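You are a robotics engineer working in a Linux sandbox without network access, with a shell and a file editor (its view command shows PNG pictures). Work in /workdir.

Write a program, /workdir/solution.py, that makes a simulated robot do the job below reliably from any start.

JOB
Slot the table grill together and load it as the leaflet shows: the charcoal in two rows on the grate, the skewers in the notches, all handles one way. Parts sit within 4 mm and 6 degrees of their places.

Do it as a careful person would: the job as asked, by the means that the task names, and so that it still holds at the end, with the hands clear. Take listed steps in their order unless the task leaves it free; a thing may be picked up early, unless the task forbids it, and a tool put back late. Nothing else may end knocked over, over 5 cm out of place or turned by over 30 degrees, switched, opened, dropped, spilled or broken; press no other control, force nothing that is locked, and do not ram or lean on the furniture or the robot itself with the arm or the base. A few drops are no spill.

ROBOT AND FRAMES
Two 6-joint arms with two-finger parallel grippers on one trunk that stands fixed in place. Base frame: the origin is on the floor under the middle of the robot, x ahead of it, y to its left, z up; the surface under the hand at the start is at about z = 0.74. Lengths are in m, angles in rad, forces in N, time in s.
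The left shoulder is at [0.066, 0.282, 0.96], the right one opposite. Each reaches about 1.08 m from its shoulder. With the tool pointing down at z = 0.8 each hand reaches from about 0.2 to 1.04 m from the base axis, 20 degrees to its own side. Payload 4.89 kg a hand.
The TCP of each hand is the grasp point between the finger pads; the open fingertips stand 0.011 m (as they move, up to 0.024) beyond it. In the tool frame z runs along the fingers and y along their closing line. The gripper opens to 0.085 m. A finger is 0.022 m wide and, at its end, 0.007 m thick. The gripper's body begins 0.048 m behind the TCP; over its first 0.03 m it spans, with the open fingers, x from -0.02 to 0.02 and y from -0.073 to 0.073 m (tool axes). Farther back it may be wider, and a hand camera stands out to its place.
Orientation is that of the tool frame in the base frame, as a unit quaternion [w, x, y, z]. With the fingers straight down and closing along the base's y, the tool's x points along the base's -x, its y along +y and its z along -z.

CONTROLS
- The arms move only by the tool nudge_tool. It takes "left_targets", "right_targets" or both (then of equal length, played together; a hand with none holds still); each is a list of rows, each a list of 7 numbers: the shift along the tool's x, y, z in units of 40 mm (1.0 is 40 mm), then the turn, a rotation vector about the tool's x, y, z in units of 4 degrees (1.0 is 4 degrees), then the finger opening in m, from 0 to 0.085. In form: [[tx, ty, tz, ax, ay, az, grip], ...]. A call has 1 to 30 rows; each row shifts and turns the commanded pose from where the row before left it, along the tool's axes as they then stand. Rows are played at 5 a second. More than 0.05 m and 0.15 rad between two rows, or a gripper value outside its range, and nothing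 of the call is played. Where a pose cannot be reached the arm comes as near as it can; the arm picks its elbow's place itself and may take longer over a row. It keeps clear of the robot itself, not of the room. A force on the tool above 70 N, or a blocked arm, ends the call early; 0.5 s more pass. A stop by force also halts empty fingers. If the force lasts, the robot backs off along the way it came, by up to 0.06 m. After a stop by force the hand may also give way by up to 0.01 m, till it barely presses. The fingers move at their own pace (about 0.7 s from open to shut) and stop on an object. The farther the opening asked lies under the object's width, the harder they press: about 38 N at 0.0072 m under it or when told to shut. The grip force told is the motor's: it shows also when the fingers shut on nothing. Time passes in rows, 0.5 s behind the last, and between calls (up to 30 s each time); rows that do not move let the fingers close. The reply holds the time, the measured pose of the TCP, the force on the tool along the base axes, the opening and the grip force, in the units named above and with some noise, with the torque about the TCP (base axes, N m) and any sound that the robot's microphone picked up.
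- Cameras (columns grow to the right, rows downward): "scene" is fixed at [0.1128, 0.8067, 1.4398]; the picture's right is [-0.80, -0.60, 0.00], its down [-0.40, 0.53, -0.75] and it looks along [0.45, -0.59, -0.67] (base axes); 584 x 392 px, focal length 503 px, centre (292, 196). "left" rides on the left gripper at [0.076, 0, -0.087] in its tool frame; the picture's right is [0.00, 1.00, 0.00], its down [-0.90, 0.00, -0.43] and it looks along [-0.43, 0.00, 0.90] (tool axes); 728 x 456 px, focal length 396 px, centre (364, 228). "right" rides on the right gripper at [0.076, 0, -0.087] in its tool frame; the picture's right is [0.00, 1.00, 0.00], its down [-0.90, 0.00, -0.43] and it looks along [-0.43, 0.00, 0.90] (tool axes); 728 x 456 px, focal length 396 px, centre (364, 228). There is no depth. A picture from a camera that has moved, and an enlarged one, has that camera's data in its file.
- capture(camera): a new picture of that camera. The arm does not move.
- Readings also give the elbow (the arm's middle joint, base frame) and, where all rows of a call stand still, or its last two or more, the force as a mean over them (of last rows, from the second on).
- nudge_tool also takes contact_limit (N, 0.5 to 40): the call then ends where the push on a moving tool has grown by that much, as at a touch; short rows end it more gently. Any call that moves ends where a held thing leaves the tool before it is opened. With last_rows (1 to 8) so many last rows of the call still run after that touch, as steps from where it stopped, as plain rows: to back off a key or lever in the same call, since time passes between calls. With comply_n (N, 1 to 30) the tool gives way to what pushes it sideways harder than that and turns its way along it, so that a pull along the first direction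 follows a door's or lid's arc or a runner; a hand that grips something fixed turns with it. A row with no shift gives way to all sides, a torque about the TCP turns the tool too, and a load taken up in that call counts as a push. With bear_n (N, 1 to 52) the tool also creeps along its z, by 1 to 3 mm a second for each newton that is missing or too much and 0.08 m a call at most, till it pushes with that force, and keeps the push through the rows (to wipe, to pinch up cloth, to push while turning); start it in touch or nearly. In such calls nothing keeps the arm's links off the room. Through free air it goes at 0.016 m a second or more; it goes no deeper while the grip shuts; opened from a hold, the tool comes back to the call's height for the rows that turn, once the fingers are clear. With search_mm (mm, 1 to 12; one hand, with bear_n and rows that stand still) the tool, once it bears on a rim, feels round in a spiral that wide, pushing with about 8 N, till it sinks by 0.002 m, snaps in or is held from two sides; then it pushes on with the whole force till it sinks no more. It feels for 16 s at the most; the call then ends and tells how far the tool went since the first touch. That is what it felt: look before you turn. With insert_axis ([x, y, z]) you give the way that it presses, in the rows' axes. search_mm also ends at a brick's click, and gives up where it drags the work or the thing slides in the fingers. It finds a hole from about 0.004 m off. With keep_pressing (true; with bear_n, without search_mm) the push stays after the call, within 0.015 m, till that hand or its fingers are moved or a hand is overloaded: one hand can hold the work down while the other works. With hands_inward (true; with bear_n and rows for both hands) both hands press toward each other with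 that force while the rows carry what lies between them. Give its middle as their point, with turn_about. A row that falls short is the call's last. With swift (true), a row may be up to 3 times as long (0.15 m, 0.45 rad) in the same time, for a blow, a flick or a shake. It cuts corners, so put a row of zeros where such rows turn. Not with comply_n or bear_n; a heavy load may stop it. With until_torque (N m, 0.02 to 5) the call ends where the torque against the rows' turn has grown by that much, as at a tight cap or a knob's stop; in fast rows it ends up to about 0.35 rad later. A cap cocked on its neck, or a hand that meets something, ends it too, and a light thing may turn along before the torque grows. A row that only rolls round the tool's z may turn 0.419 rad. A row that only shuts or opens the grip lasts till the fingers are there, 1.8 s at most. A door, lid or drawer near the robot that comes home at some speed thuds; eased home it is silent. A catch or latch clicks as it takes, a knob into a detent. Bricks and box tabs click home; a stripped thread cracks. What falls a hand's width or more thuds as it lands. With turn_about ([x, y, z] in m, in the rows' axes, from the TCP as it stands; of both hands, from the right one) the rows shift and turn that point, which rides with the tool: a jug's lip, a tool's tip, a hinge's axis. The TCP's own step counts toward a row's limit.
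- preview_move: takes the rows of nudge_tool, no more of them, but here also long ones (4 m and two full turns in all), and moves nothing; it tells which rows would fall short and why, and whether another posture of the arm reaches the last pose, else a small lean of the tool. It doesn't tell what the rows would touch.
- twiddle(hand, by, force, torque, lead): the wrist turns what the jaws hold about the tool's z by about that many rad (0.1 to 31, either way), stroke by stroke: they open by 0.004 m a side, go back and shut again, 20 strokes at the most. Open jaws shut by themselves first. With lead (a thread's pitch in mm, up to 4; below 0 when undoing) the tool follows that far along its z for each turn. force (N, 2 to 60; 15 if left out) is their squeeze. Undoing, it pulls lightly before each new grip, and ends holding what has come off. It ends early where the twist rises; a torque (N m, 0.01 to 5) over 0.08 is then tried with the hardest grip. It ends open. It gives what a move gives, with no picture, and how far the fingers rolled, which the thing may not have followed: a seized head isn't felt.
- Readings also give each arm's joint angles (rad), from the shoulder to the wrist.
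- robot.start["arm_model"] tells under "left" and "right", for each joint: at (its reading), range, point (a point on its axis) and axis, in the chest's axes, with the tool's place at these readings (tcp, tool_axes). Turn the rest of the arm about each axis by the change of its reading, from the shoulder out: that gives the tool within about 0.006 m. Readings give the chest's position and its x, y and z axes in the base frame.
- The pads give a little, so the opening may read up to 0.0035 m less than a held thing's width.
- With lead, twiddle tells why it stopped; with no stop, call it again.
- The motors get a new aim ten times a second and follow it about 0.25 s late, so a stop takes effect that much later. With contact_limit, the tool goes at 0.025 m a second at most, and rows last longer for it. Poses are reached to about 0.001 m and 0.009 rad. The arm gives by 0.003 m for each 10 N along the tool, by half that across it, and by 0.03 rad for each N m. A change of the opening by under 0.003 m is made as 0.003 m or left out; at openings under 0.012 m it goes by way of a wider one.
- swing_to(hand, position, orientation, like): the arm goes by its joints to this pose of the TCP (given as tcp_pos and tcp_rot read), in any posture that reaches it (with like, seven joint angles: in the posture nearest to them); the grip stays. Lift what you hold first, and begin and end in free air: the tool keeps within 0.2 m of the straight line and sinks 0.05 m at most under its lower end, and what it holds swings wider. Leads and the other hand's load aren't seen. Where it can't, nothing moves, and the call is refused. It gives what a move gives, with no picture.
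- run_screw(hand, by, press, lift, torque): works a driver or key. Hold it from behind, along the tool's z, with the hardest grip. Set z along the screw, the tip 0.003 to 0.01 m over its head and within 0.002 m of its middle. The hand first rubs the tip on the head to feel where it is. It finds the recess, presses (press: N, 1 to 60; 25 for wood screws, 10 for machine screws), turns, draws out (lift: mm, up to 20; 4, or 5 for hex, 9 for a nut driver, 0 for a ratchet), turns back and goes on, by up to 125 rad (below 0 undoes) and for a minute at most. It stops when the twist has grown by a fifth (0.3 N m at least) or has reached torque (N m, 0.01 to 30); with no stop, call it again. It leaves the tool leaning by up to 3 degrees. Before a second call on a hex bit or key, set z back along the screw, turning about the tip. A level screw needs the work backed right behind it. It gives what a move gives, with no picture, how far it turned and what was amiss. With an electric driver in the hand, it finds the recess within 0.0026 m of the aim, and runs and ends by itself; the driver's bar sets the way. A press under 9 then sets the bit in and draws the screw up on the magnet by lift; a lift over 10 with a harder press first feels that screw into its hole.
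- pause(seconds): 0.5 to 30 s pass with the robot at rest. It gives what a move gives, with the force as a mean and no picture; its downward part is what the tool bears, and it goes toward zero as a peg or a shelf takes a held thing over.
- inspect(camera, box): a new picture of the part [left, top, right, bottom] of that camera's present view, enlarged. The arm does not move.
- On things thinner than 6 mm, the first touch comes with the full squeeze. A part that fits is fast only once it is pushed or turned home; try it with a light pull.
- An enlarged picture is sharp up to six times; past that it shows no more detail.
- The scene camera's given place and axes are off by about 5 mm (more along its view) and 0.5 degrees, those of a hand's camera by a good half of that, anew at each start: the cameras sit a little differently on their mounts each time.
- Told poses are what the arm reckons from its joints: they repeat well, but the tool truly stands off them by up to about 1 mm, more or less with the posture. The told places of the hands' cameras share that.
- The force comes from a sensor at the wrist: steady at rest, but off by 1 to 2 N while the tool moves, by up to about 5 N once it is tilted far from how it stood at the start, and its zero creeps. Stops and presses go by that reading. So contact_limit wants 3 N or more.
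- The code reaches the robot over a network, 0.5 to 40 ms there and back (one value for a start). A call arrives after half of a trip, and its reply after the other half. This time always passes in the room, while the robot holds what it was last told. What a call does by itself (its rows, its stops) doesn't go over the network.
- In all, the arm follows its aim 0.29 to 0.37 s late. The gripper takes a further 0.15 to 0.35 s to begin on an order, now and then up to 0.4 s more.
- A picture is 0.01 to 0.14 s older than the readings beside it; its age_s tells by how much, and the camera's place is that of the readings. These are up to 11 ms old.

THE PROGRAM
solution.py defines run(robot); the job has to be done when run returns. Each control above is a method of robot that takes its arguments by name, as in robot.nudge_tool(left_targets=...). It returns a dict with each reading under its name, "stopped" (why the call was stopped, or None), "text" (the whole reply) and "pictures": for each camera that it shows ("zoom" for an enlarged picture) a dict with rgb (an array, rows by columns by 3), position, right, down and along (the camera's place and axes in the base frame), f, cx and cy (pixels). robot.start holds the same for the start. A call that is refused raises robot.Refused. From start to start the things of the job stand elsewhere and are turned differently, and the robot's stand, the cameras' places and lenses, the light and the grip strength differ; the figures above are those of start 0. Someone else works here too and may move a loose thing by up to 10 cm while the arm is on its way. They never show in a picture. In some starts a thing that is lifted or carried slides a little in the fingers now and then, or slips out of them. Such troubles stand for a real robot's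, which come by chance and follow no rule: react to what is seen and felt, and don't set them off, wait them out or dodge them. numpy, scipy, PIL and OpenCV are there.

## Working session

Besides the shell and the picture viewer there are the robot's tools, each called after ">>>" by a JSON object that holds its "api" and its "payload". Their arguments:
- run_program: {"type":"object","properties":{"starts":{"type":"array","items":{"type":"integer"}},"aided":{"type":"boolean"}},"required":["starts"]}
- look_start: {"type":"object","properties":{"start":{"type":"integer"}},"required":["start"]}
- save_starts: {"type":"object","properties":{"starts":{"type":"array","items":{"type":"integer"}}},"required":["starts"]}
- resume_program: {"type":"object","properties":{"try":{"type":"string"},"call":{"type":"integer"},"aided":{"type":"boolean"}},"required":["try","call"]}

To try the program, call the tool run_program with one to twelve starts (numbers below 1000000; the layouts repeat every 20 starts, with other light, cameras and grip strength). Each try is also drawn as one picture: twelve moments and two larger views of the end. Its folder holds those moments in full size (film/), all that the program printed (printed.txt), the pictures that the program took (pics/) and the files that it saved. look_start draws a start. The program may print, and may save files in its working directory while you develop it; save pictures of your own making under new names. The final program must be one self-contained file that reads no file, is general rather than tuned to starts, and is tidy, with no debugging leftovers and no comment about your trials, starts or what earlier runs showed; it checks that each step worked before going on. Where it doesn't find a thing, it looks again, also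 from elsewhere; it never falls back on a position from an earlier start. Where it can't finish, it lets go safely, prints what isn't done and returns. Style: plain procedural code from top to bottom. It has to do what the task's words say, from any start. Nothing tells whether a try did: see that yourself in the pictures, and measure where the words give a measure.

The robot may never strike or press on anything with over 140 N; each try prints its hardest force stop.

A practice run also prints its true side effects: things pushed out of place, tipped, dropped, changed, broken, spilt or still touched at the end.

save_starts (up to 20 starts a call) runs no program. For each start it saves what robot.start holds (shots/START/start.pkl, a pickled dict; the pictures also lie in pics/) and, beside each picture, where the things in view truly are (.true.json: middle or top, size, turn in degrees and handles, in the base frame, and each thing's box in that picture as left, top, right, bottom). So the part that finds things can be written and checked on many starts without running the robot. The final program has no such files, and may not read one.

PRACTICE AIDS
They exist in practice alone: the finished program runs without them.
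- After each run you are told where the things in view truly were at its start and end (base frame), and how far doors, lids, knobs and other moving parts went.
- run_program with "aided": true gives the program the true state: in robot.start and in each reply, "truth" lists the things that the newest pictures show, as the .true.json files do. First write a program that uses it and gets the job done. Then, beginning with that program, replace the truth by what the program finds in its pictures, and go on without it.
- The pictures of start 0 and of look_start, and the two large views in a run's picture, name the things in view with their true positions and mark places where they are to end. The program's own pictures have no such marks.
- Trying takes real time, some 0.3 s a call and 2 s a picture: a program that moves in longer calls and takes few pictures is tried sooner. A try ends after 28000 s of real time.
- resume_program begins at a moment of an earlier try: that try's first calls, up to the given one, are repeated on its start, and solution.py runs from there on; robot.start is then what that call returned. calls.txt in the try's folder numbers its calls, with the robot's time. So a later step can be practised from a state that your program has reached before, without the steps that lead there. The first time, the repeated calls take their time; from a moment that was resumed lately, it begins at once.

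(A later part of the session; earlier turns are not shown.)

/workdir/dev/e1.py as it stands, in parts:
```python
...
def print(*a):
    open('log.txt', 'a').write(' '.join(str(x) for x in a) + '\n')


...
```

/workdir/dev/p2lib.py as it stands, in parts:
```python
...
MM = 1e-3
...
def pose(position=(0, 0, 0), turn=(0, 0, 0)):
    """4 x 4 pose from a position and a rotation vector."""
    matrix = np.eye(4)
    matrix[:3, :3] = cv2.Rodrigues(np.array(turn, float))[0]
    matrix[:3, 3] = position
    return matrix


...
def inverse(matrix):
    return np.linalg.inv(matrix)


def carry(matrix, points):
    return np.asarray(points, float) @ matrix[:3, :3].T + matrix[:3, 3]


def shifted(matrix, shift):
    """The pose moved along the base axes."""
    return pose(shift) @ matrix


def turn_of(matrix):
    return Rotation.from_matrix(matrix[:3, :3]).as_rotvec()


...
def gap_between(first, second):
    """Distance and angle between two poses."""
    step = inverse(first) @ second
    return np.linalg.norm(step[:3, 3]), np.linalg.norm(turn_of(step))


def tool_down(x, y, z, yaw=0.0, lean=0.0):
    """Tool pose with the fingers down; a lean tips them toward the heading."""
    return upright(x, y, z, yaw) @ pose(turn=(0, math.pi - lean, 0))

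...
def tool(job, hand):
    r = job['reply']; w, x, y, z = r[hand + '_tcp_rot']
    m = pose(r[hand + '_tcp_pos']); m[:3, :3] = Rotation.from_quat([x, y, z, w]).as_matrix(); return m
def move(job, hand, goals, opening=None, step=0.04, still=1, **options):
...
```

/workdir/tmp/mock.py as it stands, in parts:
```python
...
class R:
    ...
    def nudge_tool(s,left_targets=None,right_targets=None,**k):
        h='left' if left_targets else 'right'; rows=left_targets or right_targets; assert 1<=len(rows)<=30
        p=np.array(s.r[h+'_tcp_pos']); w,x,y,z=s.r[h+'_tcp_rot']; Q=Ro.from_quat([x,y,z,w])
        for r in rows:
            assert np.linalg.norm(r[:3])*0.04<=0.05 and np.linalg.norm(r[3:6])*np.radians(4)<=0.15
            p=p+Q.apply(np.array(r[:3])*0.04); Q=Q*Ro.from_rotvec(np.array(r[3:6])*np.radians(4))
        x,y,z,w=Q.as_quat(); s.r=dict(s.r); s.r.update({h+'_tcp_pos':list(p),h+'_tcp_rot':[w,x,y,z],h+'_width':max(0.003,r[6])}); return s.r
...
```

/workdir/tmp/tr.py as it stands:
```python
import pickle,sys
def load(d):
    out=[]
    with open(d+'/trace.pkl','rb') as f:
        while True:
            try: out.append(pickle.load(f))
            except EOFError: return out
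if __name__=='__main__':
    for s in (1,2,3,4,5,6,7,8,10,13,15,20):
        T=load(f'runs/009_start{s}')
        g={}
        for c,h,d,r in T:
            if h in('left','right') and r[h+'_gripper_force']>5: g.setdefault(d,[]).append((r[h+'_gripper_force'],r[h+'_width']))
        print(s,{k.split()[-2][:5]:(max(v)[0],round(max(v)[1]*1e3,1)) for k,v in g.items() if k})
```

```bash
cd /workdir && for s in 100 103 107 110 113 116; do echo "== $s"; grep -vE "STOP.*force on the tool changed|^cube|TEXT" runs/011_start$s/log.txt | cut -c1-175 | head -22; done; for s in 102 105 108 109 115 119; do echo "== $s";  grep -E "LOST|MOVED|tilted|stray" runs/011_start$s/log.txt | cut -c1-175 | head -6; done
```

```text
== 100
   feel ['15.0/14.8 x0.0 r0.11 f-0.2 t-0.05', '14.0/14.1 x-0.1 r-0.25 f-0.4 t0.03', '13.0/13.8 x-0.1 r0.33 f1.4 t0.13']
   feel ['10.0/9.8 x-0.8 r-0.02 f0.5 t0.05', '9.0/9.0 x0.5 r-0.12 f0.5 t-0.03']
end0 w 2.8 dz -0.0 ([-0.9, -112.1, 53.0], -177.0, 0) T 129
   feel ['10.0/10.4 x-0.1 r-0.26 f-0.4 t-0.03', '9.0/8.6 x-0.2 r0.09 f0.1 t-0.01']
end1 w 2.8 dz 6.7 ([0.9, 112.1, 53.0], -177.0, 0) T 173
pan w 2.8 dz 0.0 ([-1.1, -0.9, 20.0], -87.0, 0) T 204
grate w 71.9 dz 2.0 ([-0.1, -1.0, 37.0], -87.0, 0) T 234
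side0 w 2.8 dz 0.0 ([50.0, -0.6, 67.0], -87.0, 0) T 493
side1 w 2.8 dz 0.3 ([-51.1, -0.3, 67.0], -87.0, 0) T 528
skewer w 13.3 dz -0.1 ([-24.3, 90.4, 95.0], -87.0, 0) T 570
== 103
   feel ['15.0/16.3 x0.8 r-0.08 f2.2 t0.00']
   feel ['15.0/15.0 x-0.2 r0.14 f0.7 t-0.05', '14.0/15.0 x-0.4 r0.26 f0.9 t-0.06', '13.0/15.0 x-0.3 r0.24 f4.0 t0.29']
   feel ['15.0/14.6 x0.8 r-0.09 f-0.1 t-0.16', '14.0/14.6 x0.8 r-0.09 f0.3 t-0.19', '13.0/14.6 x0.8 r-0.09 f4.1 t-0.15']
   feel ['15.0/14.7 x-0.2 r0.02 f1.7 t0.30']
end0 w 2.9 dz 14.5 ([2.2, -112.6, 59.0], -175.0, 6) T 134
   feel ['14.0/14.9 x0.7 r0.15 f0.1 t-0.03', '13.0/13.4 x-0.5 r-0.29 f0.9 t-0.11', '12.0/11.4 x-0.1 r0.63 f2.0 t-0.06']
   feel ['15.0/14.9 x-0.3 r0.16 f0.0 t-0.01', '14.0/14.3 x-0.4 r0.16 f0.1 t-0.05', '13.0/13.4 x-0.2 r-0.42 f2.7 t-0.08']
   feel ['15.0/15.0 x0.1 r0.06 f0.2 t-0.05', '14.0/14.0 x0.2 r-0.30 f0.5 t-0.05', '13.0/13.6 x0.2 r0.06 f1.9 t-0.06']
   feel ['15.0/15.0 x-0.2 r0.17 f0.1 t0.04', '14.0/14.5 x0.4 r-0.30 f0.4 t-0.00', '13.0/13.2 x-0.2 r-0.20 f1.8 t-0.09']
end1 w 2.9 dz 6.1 ([4.8, 112.0, 59.0], -175.0, 6) T 195
pan w 2.9 dz 0.0 ([-1.0, 0.1, 20.0], -85.0, 0) T 229
grate w 72.0 dz 2.2 ([0.0, 0.0, 37.0], 95.0, 0) T 260
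  MOVED late charcoal cube ([0.427, 0.006, 0.756], -89.0, 0) ([0.443, 0.032, 0.756], -89.0, 0)
side0 w 2.9 dz 11.2 ([51.2, -0.5, 78.0], -85.0, 6) T 528
   STOP row 5 (left hand): the held thing left the tool; the comman 550.2 [0.7127 0.2921 0.9191] [-0.1, -0.2, -0.3] [0.03, 0.01, 0.0]
notched side plate LOST at lift ([0.713, 0.292, 0.789], -88.0, 0) -> ([0.713, 0.289, 0.789], -88.0, 0) 0.0
side1 w 2.9 dz 16.7 ([-48.2, 0.2, 69.0], -85.0, 6) T 582
skewer w 12.7 dz -1.7 ([-23.3, 89.4, 99.0], -85.0, 6) T 622
== 107
   feel ['10.0/10.4 x-0.7 r0.46 f-0.1 t0.04', '9.0/8.7 x0.5 r-0.24 f0.8 t-0.03']
end0 w 2.7 dz 0.0 ([-0.4, -112.1, 53.0], 172.0, 0) T 121
   feel ['15.0/15.6 x0.2 r-0.09 f-0.4 t0.05', '14.0/13.3 x-0.6 r0.61 f-0.8 t-0.02', '13.0/14.1 x0.4 r0.02 f1.1 t0.05']
   feel ['15.0/14.6 x-0.1 r0.02 f0.6 t0.01', '14.0/13.9 x0.7 r0.02 f1.7 t-0.01']
   feel ['10.0/10.6 x0.2 r-0.30 f0.5 t-0.01', '9.0/8.8 x0.2 r0.12 f-1.2 t0.12']
end1 w 2.7 dz -0.0 ([0.4, 112.1, 53.0], 172.0, 0) T 176
pan w 2.7 dz 0.0 ([-1.0, -0.1, 20.0], -98.0, 0) T 210
   STOP row 7 (left hand): the held thing left the tool; the comman 229.1 [0.5442 0.2858 0.8813] [-0.2, 0.2, -0.1] [-0.02, -0.07, 0.0]
fire grate LOST over
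side0 w 2.7 dz -0.1 ([49.5, -0.1, 67.0], -98.0, 0) T 488
side1 w 2.7 dz 0.3 ([-50.3, -1.0, 67.0], -98.0, 0) T 523
skewer w 13.3 dz -0.3 ([-22.7, 89.7, 95.0], -98.0, 0) T 566
== 110
   feel ['15.0/15.2 x-0.4 r0.14 f1.4 t-0.07']
   feel ['13.0/12.5 x0.2 r-0.09 f0.4 t0.05', '12.0/12.5 x0.2 r-0.21 f0.6 t0.07', '11.0/11.8 x-0.2 r-0.21 f2.2 t-0.17']
   feel ['13.0/12.2 x-0.4 r0.14 f0.3 t-0.01', '12.0/12.7 x0.3 r0.02 f0.9 t-0.00', '11.0/11.6 x0.2 r-0.32 f2.5 t0.01']
   feel ['13.0/13.0 x0.2 r0.02 f0.5 t-0.00', '12.0/12.1 x0.2 r0.02 f0.1 t-0.03', '11.0/11.1 x0.1 r0.02 f1.4 t-0.02']
end0 w 3.0 dz 5.9 ([3.0, -111.0, 59.0], -180.0, 6) T 144
   feel ['15.0/15.5 x-0.3 r0.00 f-0.5 t0.04', '14.0/13.7 x0.5 r0.00 f-0.1 t0.07', '13.0/13.3 x0.0 r0.23 f1.2 t0.23']
   feel ['10.0/9.8 x0.4 r0.00 f1.0 t0.03', '9.0/9.1 x-0.2 r-0.00 f0.5 t-0.02']
end1 w 3.0 dz -0.1 ([-1.0, 112.0, 53.0], -180.0, 0) T 195
pan w 3.0 dz -0.0 ([0.0, 0.0, 20.0], -90.0, 0) T 228
grate w 72.2 dz 1.8 ([1.0, 0.0, 37.0], -90.0, 0) T 256
side0 w 3.0 dz 19.4 ([50.0, 5.0, 87.0], -90.0, 6) T 510
side1 w 3.0 dz 38.8 ([-50.0, 3.0, 101.0], -90.0, 4) T 543
   STOP row 3 (right hand): the held thing left the tool; the comma 580.9 [0.5631 0.0752 0.8757] [-0.6, -0.6, 0.6] [0.09, -0.09, 0.02]
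skewer w 12.9 dz -1.2 ([-62.0, 17.0, 65.0], -86.0, 94) T 585
== 113
   feel ['10.0/10.2 x0.0 r0.02 f0.1 t0.05', '9.0/9.5 x-0.4 r-0.09 f0.6 t-0.01']
end0 w 2.8 dz 0.3 ([0.8, -112.5, 53.0], 174.0, 0) T 123
   feel ['15.0/17.4 x-0.7 r-0.02 f4.3 t0.06']
   feel ['13.0/13.0 x-0.3 r-0.14 f0.1 t0.01', '12.0/12.7 x-0.9 r0.07 f0.6 t-0.11', '11.0/12.3 x-0.9 r-0.37 f2.2 t-0.14']
   feel ['15.0/14.9 x-0.2 r0.08 f-0.8 t0.04', '14.0/14.9 x-0.2 r0.08 f0.7 t0.01', '13.0/13.7 x-0.1 r-0.27 f1.5 t-0.11']
   feel ['15.0/15.4 x0.3 r-0.03 f1.0 t-0.00', '14.0/13.8 x-0.6 r0.08 f1.4 t-0.01']
end1 w 2.8 dz 11.6 ([-1.7, 111.4, 59.0], 174.0, 6) T 180
grate w 72.0 dz -2.1 ([-1.0, -0.1, 33.0], 84.0, 0) T 232
side0 w 2.8 dz 24.7 ([50.6, -2.7, 91.0], -96.0, 5) T 483
   STOP row 5 (left hand): the held thing left the tool; the comman 506.3 [0.7588 0.2858 0.9095] [-1.2, -1.8, 0.6] [0.25, -0.18, -0.01]
notched side plate LOST at lift ([0.759, 0.286, 0.789], -95.0, 0) -> ([0.758, 0.286, 0.79], -95.0, 0) 0.0
side1 w 2.8 dz 49.7 ([-50.0, -2.2, 77.0], -96.0, 4) T 535
skewer w 12.8 dz 8.1 ([-25.2, 86.8, 115.0], -99.0, 20) T 576
== 116
   feel ['15.0/14.9 x-0.3 r-0.21 f0.6 t-0.13', '14.0/13.9 x0.2 r0.02 f1.3 t-0.08']
   feel ['13.0/12.2 x0.6 r-0.22 f-0.1 t-0.05', '12.0/12.6 x0.1 r0.13 f0.7 t-0.13', '11.0/11.1 x-0.3 r-0.10 f1.1 t-0.13']
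   feel ['15.0/14.5 x0.4 r0.25 f-0.1 t-0.04', '14.0/14.4 x-0.3 r-0.21 f1.8 t-0.10']
   feel ['15.0/15.0 x-0.5 r0.02 f-0.2 t-0.02', '14.0/14.6 x-0.3 r0.01 f1.3 t-0.09']
end0 w 2.9 dz 5.9 ([5.0, -111.9, 59.0], 179.0, 6) T 137
   STOP row 5 (left hand): the held thing left the tool; the comman 159.1 [0.6477 0.2847 0.9191] [-0.4, -0.1, -0.5] [0.0, -0.04, -0.02]
green end plate LOST at lift ([0.648, 0.285, 0.794], -90.0, 0) -> ([0.646, 0.285, 0.794], -90.0, 3) 0.0
   feel ['15.0/15.6 x0.8 r-0.03 f-0.3 t0.00', '14.0/14.6 x0.4 r-0.14 f2.1 t-0.03']
   feel ['15.0/15.4 x-0.4 r0.08 f0.2 t-0.04', '14.0/14.3 x0.3 r-0.03 f2.0 t-0.03']
   feel ['15.0/16.1 x0.2 r-0.15 f2.5 t-0.07']
   feel ['15.0/16.0 x0.1 r0.08 f2.7 t0.32']
end1 w 2.9 dz 8.0 ([4.1, 111.1, 59.0], 179.0, 6) T 208
pan w 2.9 dz 0.1 ([-1.0, 1.0, 20.0], -91.0, 0) T 241
grate w 71.9 dz 2.4 ([-2.0, -0.0, 37.0], -91.0, 0) T 270
charcoal cube LOST at lift ([0.474, -0.048, 0.756], -86.0, 0) -> ([0.433, -0.005, 0.756], -86.0, 0) 0.0
side0 w 2.9 dz 10.9 ([50.0, 0.9, 78.0], -91.0, 6) T 544
side1 w 2.9 dz 15.4 ([-49.0, 0.1, 69.0], -91.0, 6) T 577
skewer w 13.3 dz -2.5 ([-23.6, 90.6, 99.0], -91.0, 6) T 619
== 102
== 105
  MOVED green end plate ([0.798, 0.385, 0.794], -90.0, 0) ([0.795, 0.385, 0.794], -90.0, 5)
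charcoal cube LOST at lift ([0.569, -0.012, 0.756], 37.0, 0) -> ([0.569, -0.012, 0.756], 37.0, 0) 0.0
charcoal cube LOST at lift ([0.569, -0.012, 0.756], 37.0, 0) -> ([0.569, -0.012, 0.756], 37.0, 0) 0.0
charcoal cube LOST at lift ([0.576, 0.108, 0.756], -89.0, 0) -> ([0.576, 0.108, 0.756], -89.0, 0) 0.0
charcoal cube LOST at lift ([0.576, 0.108, 0.756], -89.0, 0) -> ([0.576, 0.108, 0.756], -89.0, 0) 0.0
charcoal cube LOST at lift ([0.575, 0.052, 0.756], -93.0, 0) -> ([0.575, 0.052, 0.756], -93.0, 0) 0.0
== 108
stray {'name': 'beef skewer', 'centre': [0.42, -0.296, 0.752], 'size': [0.023, 0.203, 0.023], 'yaw': -179.0, 'tilt': 120, 'foot_top_z': [0.736, 0.767]}
== 109
charcoal cube LOST at lift ([0.474, -0.048, 0.756], -86.0, 0) -> ([0.434, 0.033, 0.756], -84.0, 0) 0.0
== 115
== 119
```

```bash
cd /workdir && for s in 105 119; do echo == $s; cut -c1-230 runs/011_start$s/log.txt | head -9; done; python - <<'E'
import sys; sys.path.insert(0,'tmp')
from tr import load
import numpy as np
T=load('runs/011_start105')
for c,h,d,r in T[:42]:
    if h!='pic' and (c>20): print(c,h,r[h+'_tcp_pos'],r[h+'_tcp_rot'],r[h+'_joint angles'],(r['stopped'] or '')[:30]) if c>64 and c<125 else None
E
```

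```text
== 105
   feel ['10.0/118.2 x-14.2 r6.12 f-0.3 t0.09', '9.0/118.2 x-14.2 r6.12 f-0.2 t0.11']
end0 w 2.7 dz 118.9 ([26.0, 201.2, 50.0], -126.0, 14) T 88
  MOVED green end plate ([0.798, 0.385, 0.794], -90.0, 0) ([0.795, 0.385, 0.794], -90.0, 5)
   STOP row 12 (left hand): the force on the tool passed its limit  112.8 [0.7801 0.2523 0.9559] [8.1, 5.6, 0.4] [-0.44, 0.57, 0.09]
   TEXT ['stops so far: 1, the hardest at 88 N']
   STOP row 4 (left hand): the force on the tool passed its limit a 113.9 [0.7819 0.2396 0.9235] [3.5, 2.2, -2.8] [-0.13, 0.38, 0.0]
   TEXT ['stops so far: 2, the hardest at 88 N']
   STOP row 4 (right hand): the force on the tool passed its limit  115.1 [0.7799 0.2278 0.9116] [0.2, 1.0, -1.9] [-0.08, 0.04, -0.06]
   TEXT ['stops so far: 3, the hardest at 91 N']
== 119
   STOP row 8 (right hand): the force on the tool passed its limit  44.0 [0.7613 0.2513 1.0544] [-1.5, 2.7, 2.1] [-0.24, -0.03, -0.03]
   TEXT ['stops so far: 1, the hardest at 73 N']
   TEXT ['stops so far: 1, the hardest at 73 N']
   TEXT ['stops so far: 1, the hardest at 73 N']
   TEXT ['stops so far: 1, the hardest at 73 N']
   TEXT ['stops so far: 1, the hardest at 73 N']
   TEXT ['stops so far: 1, the hardest at 73 N']
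   TEXT ['stops so far: 1, the hardest at 73 N']
   TEXT ['stops so far: 1, the hardest at 73 N']
64.4 left [0.7638, 0.3846, 0.8912] [0.0, 0.708, -0.707, -0.002] [-0.14, 0.607, 0.0, 1.428, 2.032, 1.574, 1.433] 
65.6 left [0.7643, 0.3853, 0.8909] [0.003, -0.705, 0.709, -0.001] [-0.141, 0.604, 0.0, 1.435, 2.046, 1.573, 1.422] 
68.7 left [0.7642, 0.3853, 0.8361] [0.002, 0.707, -0.707, 0.0] [-0.143, 0.672, 0.0, 1.478, 2.147, 1.567, 1.428] 
72.8 left [0.7639, 0.3845, 0.946] [0.002, 0.707, -0.707, 0.0] [-0.141, 0.553, 0.0, 1.363, 1.915, 1.567, 1.429] 
74.7 left [0.775, 0.2447, 0.9534] [-0.048, -0.486, 0.871, -0.05] [0.012, 0.625, 0.0, 1.225, 1.815, 1.436, 1.03] 
75.5 left [0.7745, 0.2446, 0.9534] [-0.049, -0.486, 0.871, -0.049] [0.012, 0.625, 0.0, 1.225, 1.815, 1.438, 1.028] 
76.4 left [0.7746, 0.2447, 0.9532] [-0.049, -0.486, 0.871, -0.049] [0.012, 0.625, 0.0, 1.225, 1.813, 1.438, 1.026] 
77.2 left [0.7745, 0.2447, 0.9532] [-0.049, -0.485, 0.872, -0.049] [0.012, 0.625, 0.0, 1.225, 1.813, 1.436, 1.026] 
78.1 left [0.7745, 0.2447, 0.9531] [-0.05, -0.485, 0.872, -0.048] [0.012, 0.625, 0.0, 1.225, 1.812, 1.436, 1.025] 
```

```bash
cd /workdir && python - <<'E'
import sys; sys.path.insert(0,'tmp')
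from tr import load
import numpy as np
for s in (105,119):
  T=load(f'runs/011_start{s}')
  for c,h,d,r in T:
    if h!='pic' and 20<c<52: print(c,h,r[h+'_tcp_pos'],r[h+'_tcp_rot'],r[h+'_joint angles'][-3:],(r['stopped'] or '')[:30], [k for k in r if 'short' in k or 'fall' in k])
E
```

```text
21.8 right [0.7592, -0.0341, 1.0403] [0.001, -0.017, 1.0, 0.001] [1.531, 1.569, 0.302]  []
25.7 right [0.766, 0.0507, 1.0402] [0.0, 0.719, -0.695, 0.001] [1.337, 1.573, -1.176]  []
27.9 right [0.7669, 0.0268, 0.8705] [0.0, 0.719, -0.695, 0.001] [1.817, 1.573, -1.203]  []
31.8 right [0.7651, 0.0852, 1.0003] [-0.001, -0.02, 1.0, 0.001] [1.367, 1.567, 0.426]  []
33.6 right [0.7632, 0.0983, 1.0146] [0.002, 0.28, 0.96, 0.002] [1.22, 1.569, 1.049]  []
36.5 right [0.7618, 0.1461, 0.8702] [0.0, 0.695, 0.719, 0.001] [1.553, 1.569, 2.066]  []
37.6 right [0.7617, 0.145, 0.9278] [0.0, 0.695, 0.719, 0.002] [1.326, 1.569, 2.065]  []
39.4 left [0.42, 0.36, 1.0599] [0.0, 0.0, 1.0, 0.0] [1.714, 1.571, -0.211]  []
41.9 left [0.6196, 0.3601, 1.0597] [0.0, 0.0, 1.0, 0.0] [1.773, 1.571, -0.134]  []
44.4 left [0.7694, 0.2587, 1.0605] [0.0, 0.0, 1.0, 0.0] [1.62, 1.571, 0.038]  []
46.2 left [0.7683, 0.2566, 1.0605] [0.0, 0.0, 1.0, 0.0] [1.62, 1.571, 0.042]  []
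47.0 left [0.7671, 0.2566, 1.0606] [0.0, 0.0, 1.0, 0.0] [1.621, 1.571, 0.042]  []
47.9 left [0.7671, 0.2566, 1.0605] [0.0, 0.0, 1.0, 0.0] [1.621, 1.571, 0.042]  []
48.8 left [0.7671, 0.2566, 1.0605] [0.0, 0.0, 1.0, 0.0] [1.621, 1.571, 0.042]  []
49.6 left [0.7671, 0.2566, 1.0605] [0.0, 0.0, 1.0, 0.0] [1.621, 1.571, 0.042]  []
50.5 left [0.7671, 0.2566, 1.0605] [0.0, 0.0, 1.0, 0.0] [1.621, 1.571, 0.042]  []
51.3 left [0.7671, 0.2566, 1.0605] [0.0, 0.0, 1.0, 0.0] [1.621, 1.571, 0.042]  []
21.3 right [0.7362, -0.0328, 1.0388] [-0.003, 0.017, 1.0, 0.0] [1.569, 1.569, 0.38]  []
25.2 right [0.7505, 0.0514, 1.0407] [0.0, -0.695, 0.719, -0.001] [1.4, 1.574, -1.098]  []
27.5 right [0.7485, 0.0281, 0.8701] [-0.001, -0.695, 0.719, -0.002] [1.855, 1.574, -1.124]  []
31.4 right [0.7516, 0.0858, 1.0002] [-0.002, 0.019, 1.0, 0.002] [1.435, 1.566, 0.511]  []
34.1 right [0.7505, 0.1096, 1.0277] [0.0, 0.533, 0.846, 0.007] [1.216, 1.566, 1.621]  []
36.4 right [0.7529, 0.1466, 0.8695] [0.002, 0.719, 0.695, -0.001] [1.597, 1.576, 2.143]  []
37.7 right [0.7525, 0.1456, 0.9516] [0.003, 0.719, 0.695, 0.001] [1.297, 1.574, 2.142]  []
39.5 left [0.42, 0.3606, 1.0602] [0.0, 0.0, 1.0, 0.0] [1.714, 1.571, -0.213]  []
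42.0 left [0.6197, 0.3597, 1.0595] [0.0, 0.0, 1.0, 0.0] [1.773, 1.571, -0.133]  []
44.0 left [0.7613, 0.2513, 1.0544] [-0.027, 0.046, 0.999, 0.005] [1.555, 1.581, -0.035] stopped in row 8 (right hand): []
45.5 left [0.6787, 0.1476, 1.0582] [-0.009, 0.01, 1.0, 0.001] [1.665, 1.569, 0.195]  []
48.2 left [0.4191, 0.0805, 1.0599] [0.001, 0.001, 1.0, 0.0] [1.787, 1.571, 0.482]  []
50.1 left [0.595, 0.0837, 0.9976] [-0.001, 0.01, 1.0, 0.001] [1.878, 1.571, 0.328]  []
51.0 left [0.5948, 0.0837, 0.9978] [-0.001, 0.01, 1.0, 0.001] [1.88, 1.571, 0.328]  []
51.9 left [0.5948, 0.0837, 0.9978] [-0.001, 0.01, 1.0, 0.001] [1.88, 1.571, 0.328]  []
```

```bash
cd /workdir
cat > dev/e2body.py <<'E'
def run(robot):
    job = dict(robot=robot, reply=robot.start, grip=dict(left=0.085, right=0.085)); hand='left'
    print(robot.start['arm_model']['left'])
    move(job,'right',tool_down(0.42,-0.48,1.06))
    cmd=[tool(job,hand)]
    def go(goals,step=0.04,still=2):
        rows=[]; here=cmd[0]
        for goal in goals:
            d, a = gap_between(here, goal); n = max(1, math.ceil(max(d / step, a / 0.13)))
            sh = (goal[:3, 3] - here[:3, 3]) / n; tv = turn_of(inverse(here) @ goal) / n
            for i in range(n):
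                rows.append([*map(float, here[:3, :3].T @ sh / 0.04), *map(float, tv / math.radians(4)), 0.085]); here = shifted(here, sh) @ pose(turn=tv)
        job['reply']=robot.nudge_tool(left_targets=rows+[[0]*6+[0.085]]*still); cmd[0]=here
        e=inverse(here)@tool(job,hand); f=carry(e,(0,0,0.084))-(0,0,0.084)
        return '%.1f,%.1f,%.1f/%.2f'%(*(f/MM),math.degrees(turn_of(e)[1]))
    for x,y in((0.61,-0.12),(0.74,0.2)):
        P=tool_down(x,y,0.90); up=lambda z,dx=0: shifted(P,(dx*MM,0,z*MM))
        print('go',go([up(60)]),go([P]))
        print('A',*[go([up(15),P],0.005) for k in range(6)])
        print('B',*[go([up(-k)]) for k in range(1,13)])
        print('C',*[go([up(15,0.3*k),up(0,0.3*k)],0.005) for k in range(6)])
        print('D',*[go([cmd[0]]) for k in range(4)])
        print('E',*[go([up(-3*k,1.5)],0.001) for k in range(1,8)])
        print('F',*[go([up(-21,1.5-0.3*k)]) for k in range(1,9)])
        print('G',*[go([up(-21,-0.9+0.3*k)]) for k in range(1,9)])
    for z in (0.78,0.9,1.0,1.06):
        go([tool_down(0.6,0.282,max(z,0.95))]); out=[]
        for x in np.arange(0.80,1.0,0.02):
            H=tool(job,hand); d=H[:3,:3].T@(np.array([x,0.282,z])-H[:3,3])
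            r=robot.preview_move(left_targets=[[*map(float,d/0.04),0,0,0,0.085]])
            if any('short' in k for k in r): print('reach',z,round(x,2),r['text'][:250]); break
E
cat dev/p2lib.py dev/e2body.py > solution.py
python - <<'E'
import sys; sys.path.insert(0,'tmp')
from tr import load
T=load('runs/011_start105')
for c,h,d,r in T:
    if h!='pic' and 31<c<38: print(c,h,r[h+'_tcp_pos'],r[h+'_joint angles'],r[h+'_elbow'],r['left_elbow'])
E
```

```text
31.8 right [0.7651, 0.0852, 1.0003] [0.466, 1.072, 0.0, 0.295, 1.367, 1.567, 0.426] [0.3901, -0.246, 1.1631] [-0.0639, 0.338, 1.3579]
33.6 right [0.7632, 0.0983, 1.0146] [0.48, 1.187, 0.0, 0.026, 1.22, 1.569, 1.049] [0.4059, -0.2322, 1.1192] [-0.0639, 0.338, 1.3579]
36.5 right [0.7618, 0.1461, 0.8702] [0.529, 1.223, 0.0, 0.33, 1.553, 1.569, 2.066] [0.401, -0.2118, 1.1051] [-0.0639, 0.338, 1.3579]
37.6 right [0.7617, 0.145, 0.9278] [0.529, 1.302, 0.0, 0.019, 1.326, 1.569, 2.065] [0.41, -0.208, 1.0729] [-0.0639, 0.338, 1.3579]
```

>>> {"api": "run_program", "payload": {"starts": [1,103]}}

```text
start 1: the program ran to its end; ended at 180 s after 146 calls; force stops 0; side effects: none; picture: runs/012_start1/film.png
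truly, at the start (base frame, m): grill base middle [0.609, -0.013, 0.753], turned -92.0 degrees; green end plate middle [0.648, 0.285, 0.794], turned -90.0 degrees; notched side plate middle [0.716, 0.285, 0.789], turned -90.0 degrees; green end plate middle [0.614, 0.285, 0.794], turned -90.0 degrees; notched side plate middle [0.682, 0.285, 0.789], turned -90.0 degrees; ash pan middle [0.547, 0.285, 0.758], turned -90.0 degrees; fire grate middle [0.444, 0.285, 0.771], turned -90.0 degrees; charcoal cube middle [0.373, -0.024, 0.752], turned -37.0 degrees; charcoal cube middle [0.424, 0.008, 0.756], turned -88.0 degrees; charcoal cube middle [0.424, -0.048, 0.756], turned -92.0 degrees; charcoal cube middle [0.389, -0.232, 0.752], turned 149.0 degrees; charcoal cube middle [0.422, 0.08, 0.756], turned -163.0 degrees; charcoal cube middle [0.474, 0.008, 0.756], turned -93.0 degrees; charcoal cube middle [0.474, -0.048, 0.756], turned -86.0 degrees; charcoal cube middle [0.474, -0.104, 0.756], turned -90.0 degrees; beef skewer middle [0.565, -0.215, 0.76], turned -90.0 degrees
truly, at the end (base frame, m): grill base middle [0.609, -0.013, 0.753], turned -92.0 degrees; green end plate middle [0.648, 0.285, 0.794], turned -90.0 degrees; notched side plate middle [0.716, 0.285, 0.789], turned -90.0 degrees; green end plate middle [0.614, 0.285, 0.794], turned -90.0 degrees; notched side plate middle [0.682, 0.285, 0.789], turned -90.0 degrees; ash pan middle [0.547, 0.285, 0.758], turned -90.0 degrees; fire grate middle [0.444, 0.285, 0.771], turned -90.0 degrees; charcoal cube middle [0.373, -0.024, 0.752], turned -37.0 degrees; charcoal cube middle [0.424, 0.008, 0.756], turned -88.0 degrees; charcoal cube middle [0.424, -0.048, 0.756], turned -92.0 degrees; charcoal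 cube middle [0.389, -0.232, 0.752], turned 149.0 degrees; charcoal cube middle [0.422, 0.08, 0.756], turned -163.0 degrees; charcoal cube middle [0.474, 0.008, 0.756], turned -93.0 degrees; charcoal cube middle [0.474, -0.048, 0.756], turned -86.0 degrees; charcoal cube middle [0.474, -0.104, 0.756], turned -90.0 degrees; beef skewer middle [0.565, -0.215, 0.76], turned -90.0 degrees

start 103: the program ran to its end; ended at 186 s after 146 calls; force stops 0; side effects: none; picture: runs/012_start103/film.png
truly, at the start (base frame, m): grill base middle [0.611, -0.016, 0.753], turned -85.0 degrees; green end plate middle [0.645, 0.289, 0.794], turned -88.0 degrees; notched side plate middle [0.713, 0.292, 0.789], turned -88.0 degrees; green end plate middle [0.611, 0.288, 0.794], turned -88.0 degrees; notched side plate middle [0.679, 0.291, 0.789], turned -88.0 degrees; ash pan middle [0.544, 0.286, 0.758], turned -88.0 degrees; fire grate middle [0.428, 0.327, 0.771], turned 94.0 degrees; charcoal cube middle [0.439, 0.117, 0.752], turned 2.0 degrees; charcoal cube middle [0.427, 0.006, 0.756], turned -89.0 degrees; charcoal cube middle [0.426, -0.05, 0.756], turned -93.0 degrees; charcoal cube middle [0.425, -0.106, 0.756], turned -86.0 degrees; charcoal cube middle [0.478, 0.062, 0.756], turned -90.0 degrees; charcoal cube middle [0.477, 0.006, 0.756], turned -94.0 degrees; charcoal cube middle [0.476, -0.05, 0.756], turned -87.0 degrees; charcoal cube middle [0.389, -0.179, 0.752], turned 88.0 degrees; beef skewer middle [0.565, -0.215, 0.76], turned -90.0 degrees
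truly, at the end (base frame, m): grill base middle [0.611, -0.016, 0.753], turned -85.0 degrees; green end plate middle [0.645, 0.289, 0.794], turned -88.0 degrees; notched side plate middle [0.713, 0.292, 0.789], turned -88.0 degrees; green end plate middle [0.611, 0.288, 0.794], turned -88.0 degrees; notched side plate middle [0.679, 0.291, 0.789], turned -88.0 degrees; ash pan middle [0.544, 0.286, 0.758], turned -88.0 degrees; fire grate middle [0.428, 0.327, 0.771], turned 94.0 degrees; charcoal cube middle [0.439, 0.117, 0.752], turned 2.0 degrees; charcoal cube middle [0.427, 0.006, 0.756], turned -89.0 degrees; charcoal cube middle [0.426, -0.05, 0.756], turned -93.0 degrees; charcoal cube middle [0.425, -0.106, 0.756], turned -86.0 degrees; charcoal cube middle [0.478, 0.062, 0.756], turned -90.0 degrees; charcoal cube middle [0.477, 0.006, 0.756], turned -94.0 degrees; charcoal cube middle [0.476, -0.05, 0.756], turned -87.0 degrees; charcoal cube middle [0.389, -0.179, 0.752], turned 88.0 degrees; beef skewer middle [0.565, -0.215, 0.76], turned -90.0 degrees
```

```bash
cd /workdir && cat runs/012_start1/log.txt | cut -c1-900; tail -n +2 runs/012_start103/log.txt | head -16
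```

```text
{'at': [0.18518, 0.20124, 0.0, 1.67499, 1.87658, 1.57062, 0.18466], 'range': [[-2.96706, 2.96706], [-1.65806, 1.95477], [0.0, 0.0], [0.03491, 2.86234], [-1.15192, 4.76475], [-2.96706, 2.96706], [-3.05433, 3.05433]], 'point': [[0.06, 0.42, 0.0], [0.0346, 0.2844, 0.0], [0.0346, 0.2844, 0.0], [0.1422, 0.3975, 0.4164], [0.5097, 0.3287, 0.2985], [0.4863, 0.2038, 0.2985], [0.5846, 0.1854, 0.1986]], 'axis': [[0.0, 0.0, -1.0], [0.184, 0.9829, 0.0], [0.0, 0.0, 0.0], [0.184, 0.9829, 0.0], [-0.184, -0.9829, 0.0], [0.9829, -0.184, 0.0003], [-0.0002, 0.0003, 1.0]], 'slides': [False, False, False, False, False, False, False], 'tcp': [0.5847, 0.1854, 0.0565], 'tool_axes': [[-1.0, 0.0004, -0.0002], [0.0004, 1.0, -0.0003], [0.0002, -0.0003, -1.0]]}
go -0.4,-0.5,0.0/0.00 -0.1,-0.6,0.1/0.00
A -0.0,-0.7,0.2/0.00 0.2,-0.7,-0.3/0.00 -0.2,-0.2,-0.1/0.00 -0.1,-0.3,0.4/0.00 -0.1,-0.4,-0.0/0.00 -0.0,-0.4,0.3/0.00
B 0.0,-0.3,0.4/0.00 0.0,-0.5,0.5/0.00 0.2,-0.3,0.5/0.00 0.1,-0.3,0.3/0.00 0.0,-0.3,0.5/0.00 0.1,-0.3,0.2/0.00 0.0,-0.4,0.5/0.00 0.0,-0.4,0.4/0.00 0.2,-0.4,0.4/0.00 0.1,-0.5,0.3/0.00 0.3,-0.4,0.3/0.00 0.1,-0.5,0.2/0.00
C -0.1,0.0,0.6/0.00 -0.2,-0.6,0.0/0.00 -0.7,0.2,0.5/0.00 0.0,0.0,1.0/0.00 0.1,-0.4,0.8/0.00 -0.7,-0.5,1.3/0.00
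D -0.7,-0.4,1.2/0.00 -0.7,-0.4,1.2/0.00 -0.7,-0.4,1.2/0.00 -0.7,-0.4,1.2/0.00
E -0.7,-0.4,1.6/0.00 -0.6,-0.3,1.4/0.00 -0.7,-0.5,1.6/0.00 -0.8,-0.4,2.0/0.00 -0.9,-0.7,1.7/0.00 -0.6,-0.5,1.7/0.00 -0.6,-0.4,1.9/0.00
F -0.9,-0.4,1.8/0.00 -1.2,-0.4,1.8/0.00 -0.7,0.2,1.8/0.00 -1.0,0.1,1.8/0.00 -0.6,-0.5,1.9/0.00 -0.9,-0.5,1.9/0.00 -1.2,-0.5,1.9/0.00 -0.7,0.3,1.7/0.00
G -0.4,0.3,1.7/0.00 -0.9,-0.5,1.5/0.00 -0.6,-0.4,1.5/0.00 -0.3,-0.4,1.5/0.00 -0.6,0.0,2.0/0.00 -0.3,-0.1,2.0/0.00 -0.8,-0.7,1.9/0.00 -0.5,-0.7,1.8/0.00
go -0.5,0.2,1.5/0.00 -0.8,0.0,1.3/0.00
A -0.8,0.0,1.7/0.00 -0.8,0.0,1.4/0.00 -0.8,0.1,1.5/0.00 -0.7,0.1,1.7/0.00 -0.7,0.1,1.7/0.00 -0.6,0.1,1.7/0.00
B -0.7,0.0,1.8/0.00 -0.9,-0.1,1.8/0.00 -0.5,0.0,1.7/0.00 -0.7,0.0,1.9/0.00 -0.7,0.0,1.9/0.00 -0.9,-0.1,1.6/0.00 -0.8,-0.1,1.8/0.00 -0.7,0.1,1.6/0.00 -1.1,-0.1,1.6/0.00 -0.9,0.0,1.4/0.00 -0.8,0.1,1.8/0.00 -0.9,0.1,1.8/0.00
C -0.7,0.3,1.4/0.00 -0.8,0.0,2.0/0.00 -1.6,0.2,2.2/0.00 -0.9,0.2,2.7/0.00 -1.2,-0.4,2.6/0.00 -1.6,0.2,2.5/0.00
D -1.6,0.2,2.4/0.00 -1.6,0.2,2.5/0.00 -1.6,0.2,2.5/0.00 -1.6,0.2,2.5/0.00
E -1.4,0.1,2.7/0.00 -1.5,0.2,3.0/0.00 -1.5,0.1,3.3/0.00 -1.6,0.0,3.3/0.00 -1.7,0.1,3.1/0.00 -1.5,0.1,3.2/0.00 -1.6,0.0,3.3/0.00
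F -1.9,0.0,3.2/0.00 -2.2,0.0,3.3/0.00 -1.1,-0.2,3.7/0.00 -1.4,-0.2,3.6/0.00 -1.7,-0.2,3.6/0.00 -2.0,-0.2,3.7/0.00 -2.3,-0.2,3.7/0.00 -1.2,0.2,3.3/0.00
G -0.9,0.2,3.3/0.00 -1.9,0.2,3.3/0.00 -1.6,0.1,3.2/0.00 -1.3,0.1,3.2/0.00 -1.0,0.1,3.2/0.00 -0.7,0.1,3.2/0.00 -1.9,0.1,3.3/0.00 -1.6,0.1,3.3/0.00
reach 0.78 0.98 left hand would fall short: row 1 (row 1: joint 3 at its end (1 is at the shoulder); short by 0.005 m and 0.0 rad; no clear posture reaches the last pose from here; it does with the tool turned by [0.367, -0.367, 0.0] rad about the base axes)
reach 0.9 0.98 left hand would fall short: row 1 (row 1: joint 3 at its end (1 is at the shoulder); short by 0.024 m and 0.0 rad; no clear posture reaches the last pose from here; it does with the tool turned by [0.0, -0.524, 0.0] rad about the base axes)
reach 1.0 0.94 left hand would fall short: row 1 (row 1: joint 3 at its end (1 is at the shoulder); short by 0.013 m and 0.0 rad; no clear posture reaches the last pose from here; it does with the tool turned by [0.367, -0.367, 0.0] rad about the base axes)
reach 1.06 0.92 left hand would fall short: row 1 (row 1: joint 3 at its end (1 is at the shoulder); short by 0.018 m and 0.0 rad; no clear posture reaches the last pose from here; it does with the tool turned by [0.367, -0.367, 0.0] rad about the base axes)
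go 0.2,-0.9,-0.1/0.00 0.5,-0.1,0.0/0.00
A 0.3,-0.6,0.2/0.00 0.0,-0.3,-0.3/0.00 0.1,-0.4,0.1/0.00 0.3,-0.4,-0.1/0.00 0.4,-0.4,0.1/0.00 0.3,-0.7,-0.1/0.00
B 0.7,-0.5,0.0/0.00 0.4,-0.5,0.2/0.00 -0.4,0.2,0.1/0.00 -0.4,0.3,0.0/0.00 -0.1,0.1,0.2/0.00 -0.2,0.0,-0.1/0.00 0.0,0.0,0.4/0.00 -0.2,-0.1,0.3/0.00 -0.1,-0.1,0.2/0.00 -0.2,-0.1,0.2/0.00 -0.1,0.0,0.2/0.00 0.0,-0.1,0.4/0.00
C 0.3,0.2,0.4/0.00 0.4,-0.2,0.1/0.00 -0.3,-0.3,0.4/0.00 0.1,-0.4,0.4/0.00 -0.8,-0.4,0.8/0.00 -0.4,-0.5,1.3/0.00
D -0.5,-0.5,1.2/0.00 -0.5,-0.5,1.2/0.00 -0.5,-0.5,1.2/0.00 -0.5,-0.5,1.2/0.00
E -0.3,-0.3,1.2/0.00 -0.2,-0.4,1.1/0.00 -0.5,-0.5,1.3/0.00 -0.3,-0.4,1.2/0.00 -0.4,-0.3,1.0/0.00 -0.6,-0.6,1.2/0.00 -0.4,-0.5,1.3/0.00
F -0.7,-0.5,1.2/0.00 -1.0,-0.5,1.2/0.00 -0.8,0.0,1.3/0.00 -1.2,0.0,1.3/0.00 -0.4,-0.7,1.1/0.00 -0.7,-0.7,1.1/0.00 -0.5,-0.2,1.2/0.00 -0.8,-0.2,1.2/0.00
G -0.5,-0.2,1.2/0.00 -0.2,-0.2,1.3/0.00 0.1,-0.2,1.3/0.00 -0.5,-0.4,1.1/0.00 -0.2,-0.4,1.1/0.00 0.1,-0.4,1.1/0.00 -0.4,0.2,1.4/0.00 -0.7,-0.6,1.3/0.00
go -0.2,0.1,0.7/0.00 -0.8,-0.1,1.5/0.00
A -0.7,-0.1,1.4/0.00 -0.6,-0.1,1.0/0.00 -0.6,-0.1,1.3/0.00 -0.5,-0.2,1.0/0.00 -0.7,0.2,1.4/0.00 -0.3,0.3,1.1/0.00
B -0.5,0.3,1.1/0.00 -0.5,0.3,0.7/0.00 -0.6,0.2,1.1/0.00 -0.4,0.3,1.1/0.00 -0.5,0.3,1.2/0.00 -0.6,0.5,0.9/0.00 -0.6,0.2,1.2/0.00 -0.7,0.4,1.0/0.00 -0.6,0.4,1.3/0.00 -0.6,0.4,1.2/0.00 -0.4,0.3,1.4/0.00 -0.5,0.3,1.3/0.00
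C -0.4,0.3,1.1/0.00 -1.0,-0.2,1.4/0.00 -0.6,-0.2,1.6/0.00 -1.0,0.3,1.8/0.00 -0.9,-0.5,2.0/0.00 -1.6,0.1,2.8/0.00
D -1.6,0.1,2.7/0.00 -1.6,0.1,2.7/0.00 -1.6,0.1,2.7/0.00 -1.6,0.1,2.7/0.00
E -1.6,0.1,2.4/0.00 -1.5,0.2,2.6/0.00 -1.5,0.1,3.1/0.00 -1.4,0.4,2.8/0.00 -1.7,0.4,2.8/0.00 -1.0,-0.2,2.2/0.00 -1.1,-0.1,2.4/0.00
F -1.4,-0.1,2.3/0.00 -1.7,-0.1,2.3/0.00 -1.2,0.0,2.6/0.00 -1.5,0.0,2.6/0.00 -1.8,0.0,2.7/0.00 -2.1,0.0,2.7/0.00 -1.2,0.2,2.7/0.00 -1.5,0.2,2.7/0.00
G -1.2,0.2,2.7/0.00 -0.9,0.2,2.7/0.00 -0.6,0.2,2.7/0.00 -1.2,0.0,2.5/0.00 -0.9,0.0,2.4/0.00 -0.6,0.0,2.4/0.00 -1.5,-0.1,2.5/0.00 -1.2,-0.1,2.4/0.00
```

```bash
cd /workdir
cat > dev/ds.py <<'E'
import pickle,glob,sys,numpy as np,cv2
def files(s,tag): return sorted(glob.glob(f'/workdir/runs/011_start{s}/[0-9][0-9][0-9]_{tag}.pkl'))
def raw(s,tag,k=0): return pickle.load(open(files(s,tag)[k],'rb'))
def sheet(ims,cols,scale=1.0,out='/workdir/tmp/v.png'):
    ims=[cv2.resize(np.ascontiguousarray(i),None,fx=scale,fy=scale,interpolation=cv2.INTER_AREA) for i in ims]
    h=max(i.shape[0] for i in ims); w=max(i.shape[1] for i in ims); W=np.zeros((h*((len(ims)+cols-1)//cols),w*cols,3),np.uint8)
    for k,i in enumerate(ims): W[k//cols*h:k//cols*h+i.shape[0],k%cols*w:k%cols*w+i.shape[1]]=i
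    cv2.imwrite(out,W[:,:,::-1])
if __name__=='__main__':
    ims=[]
    for a in sys.argv[3:]:
        s,tag,*k=a.split(':'); ims.append(raw(s,tag,int(k[0]) if k else 0)['rgb'])
    sheet(ims,int(sys.argv[1]),float(sys.argv[2]))
E
python dev/ds.py 2 1 102:end0_front 102:end0_far 102:end0_near 102:end0_lifted 102:end0_over 102:end0_placed
```

```text
(no output)
```

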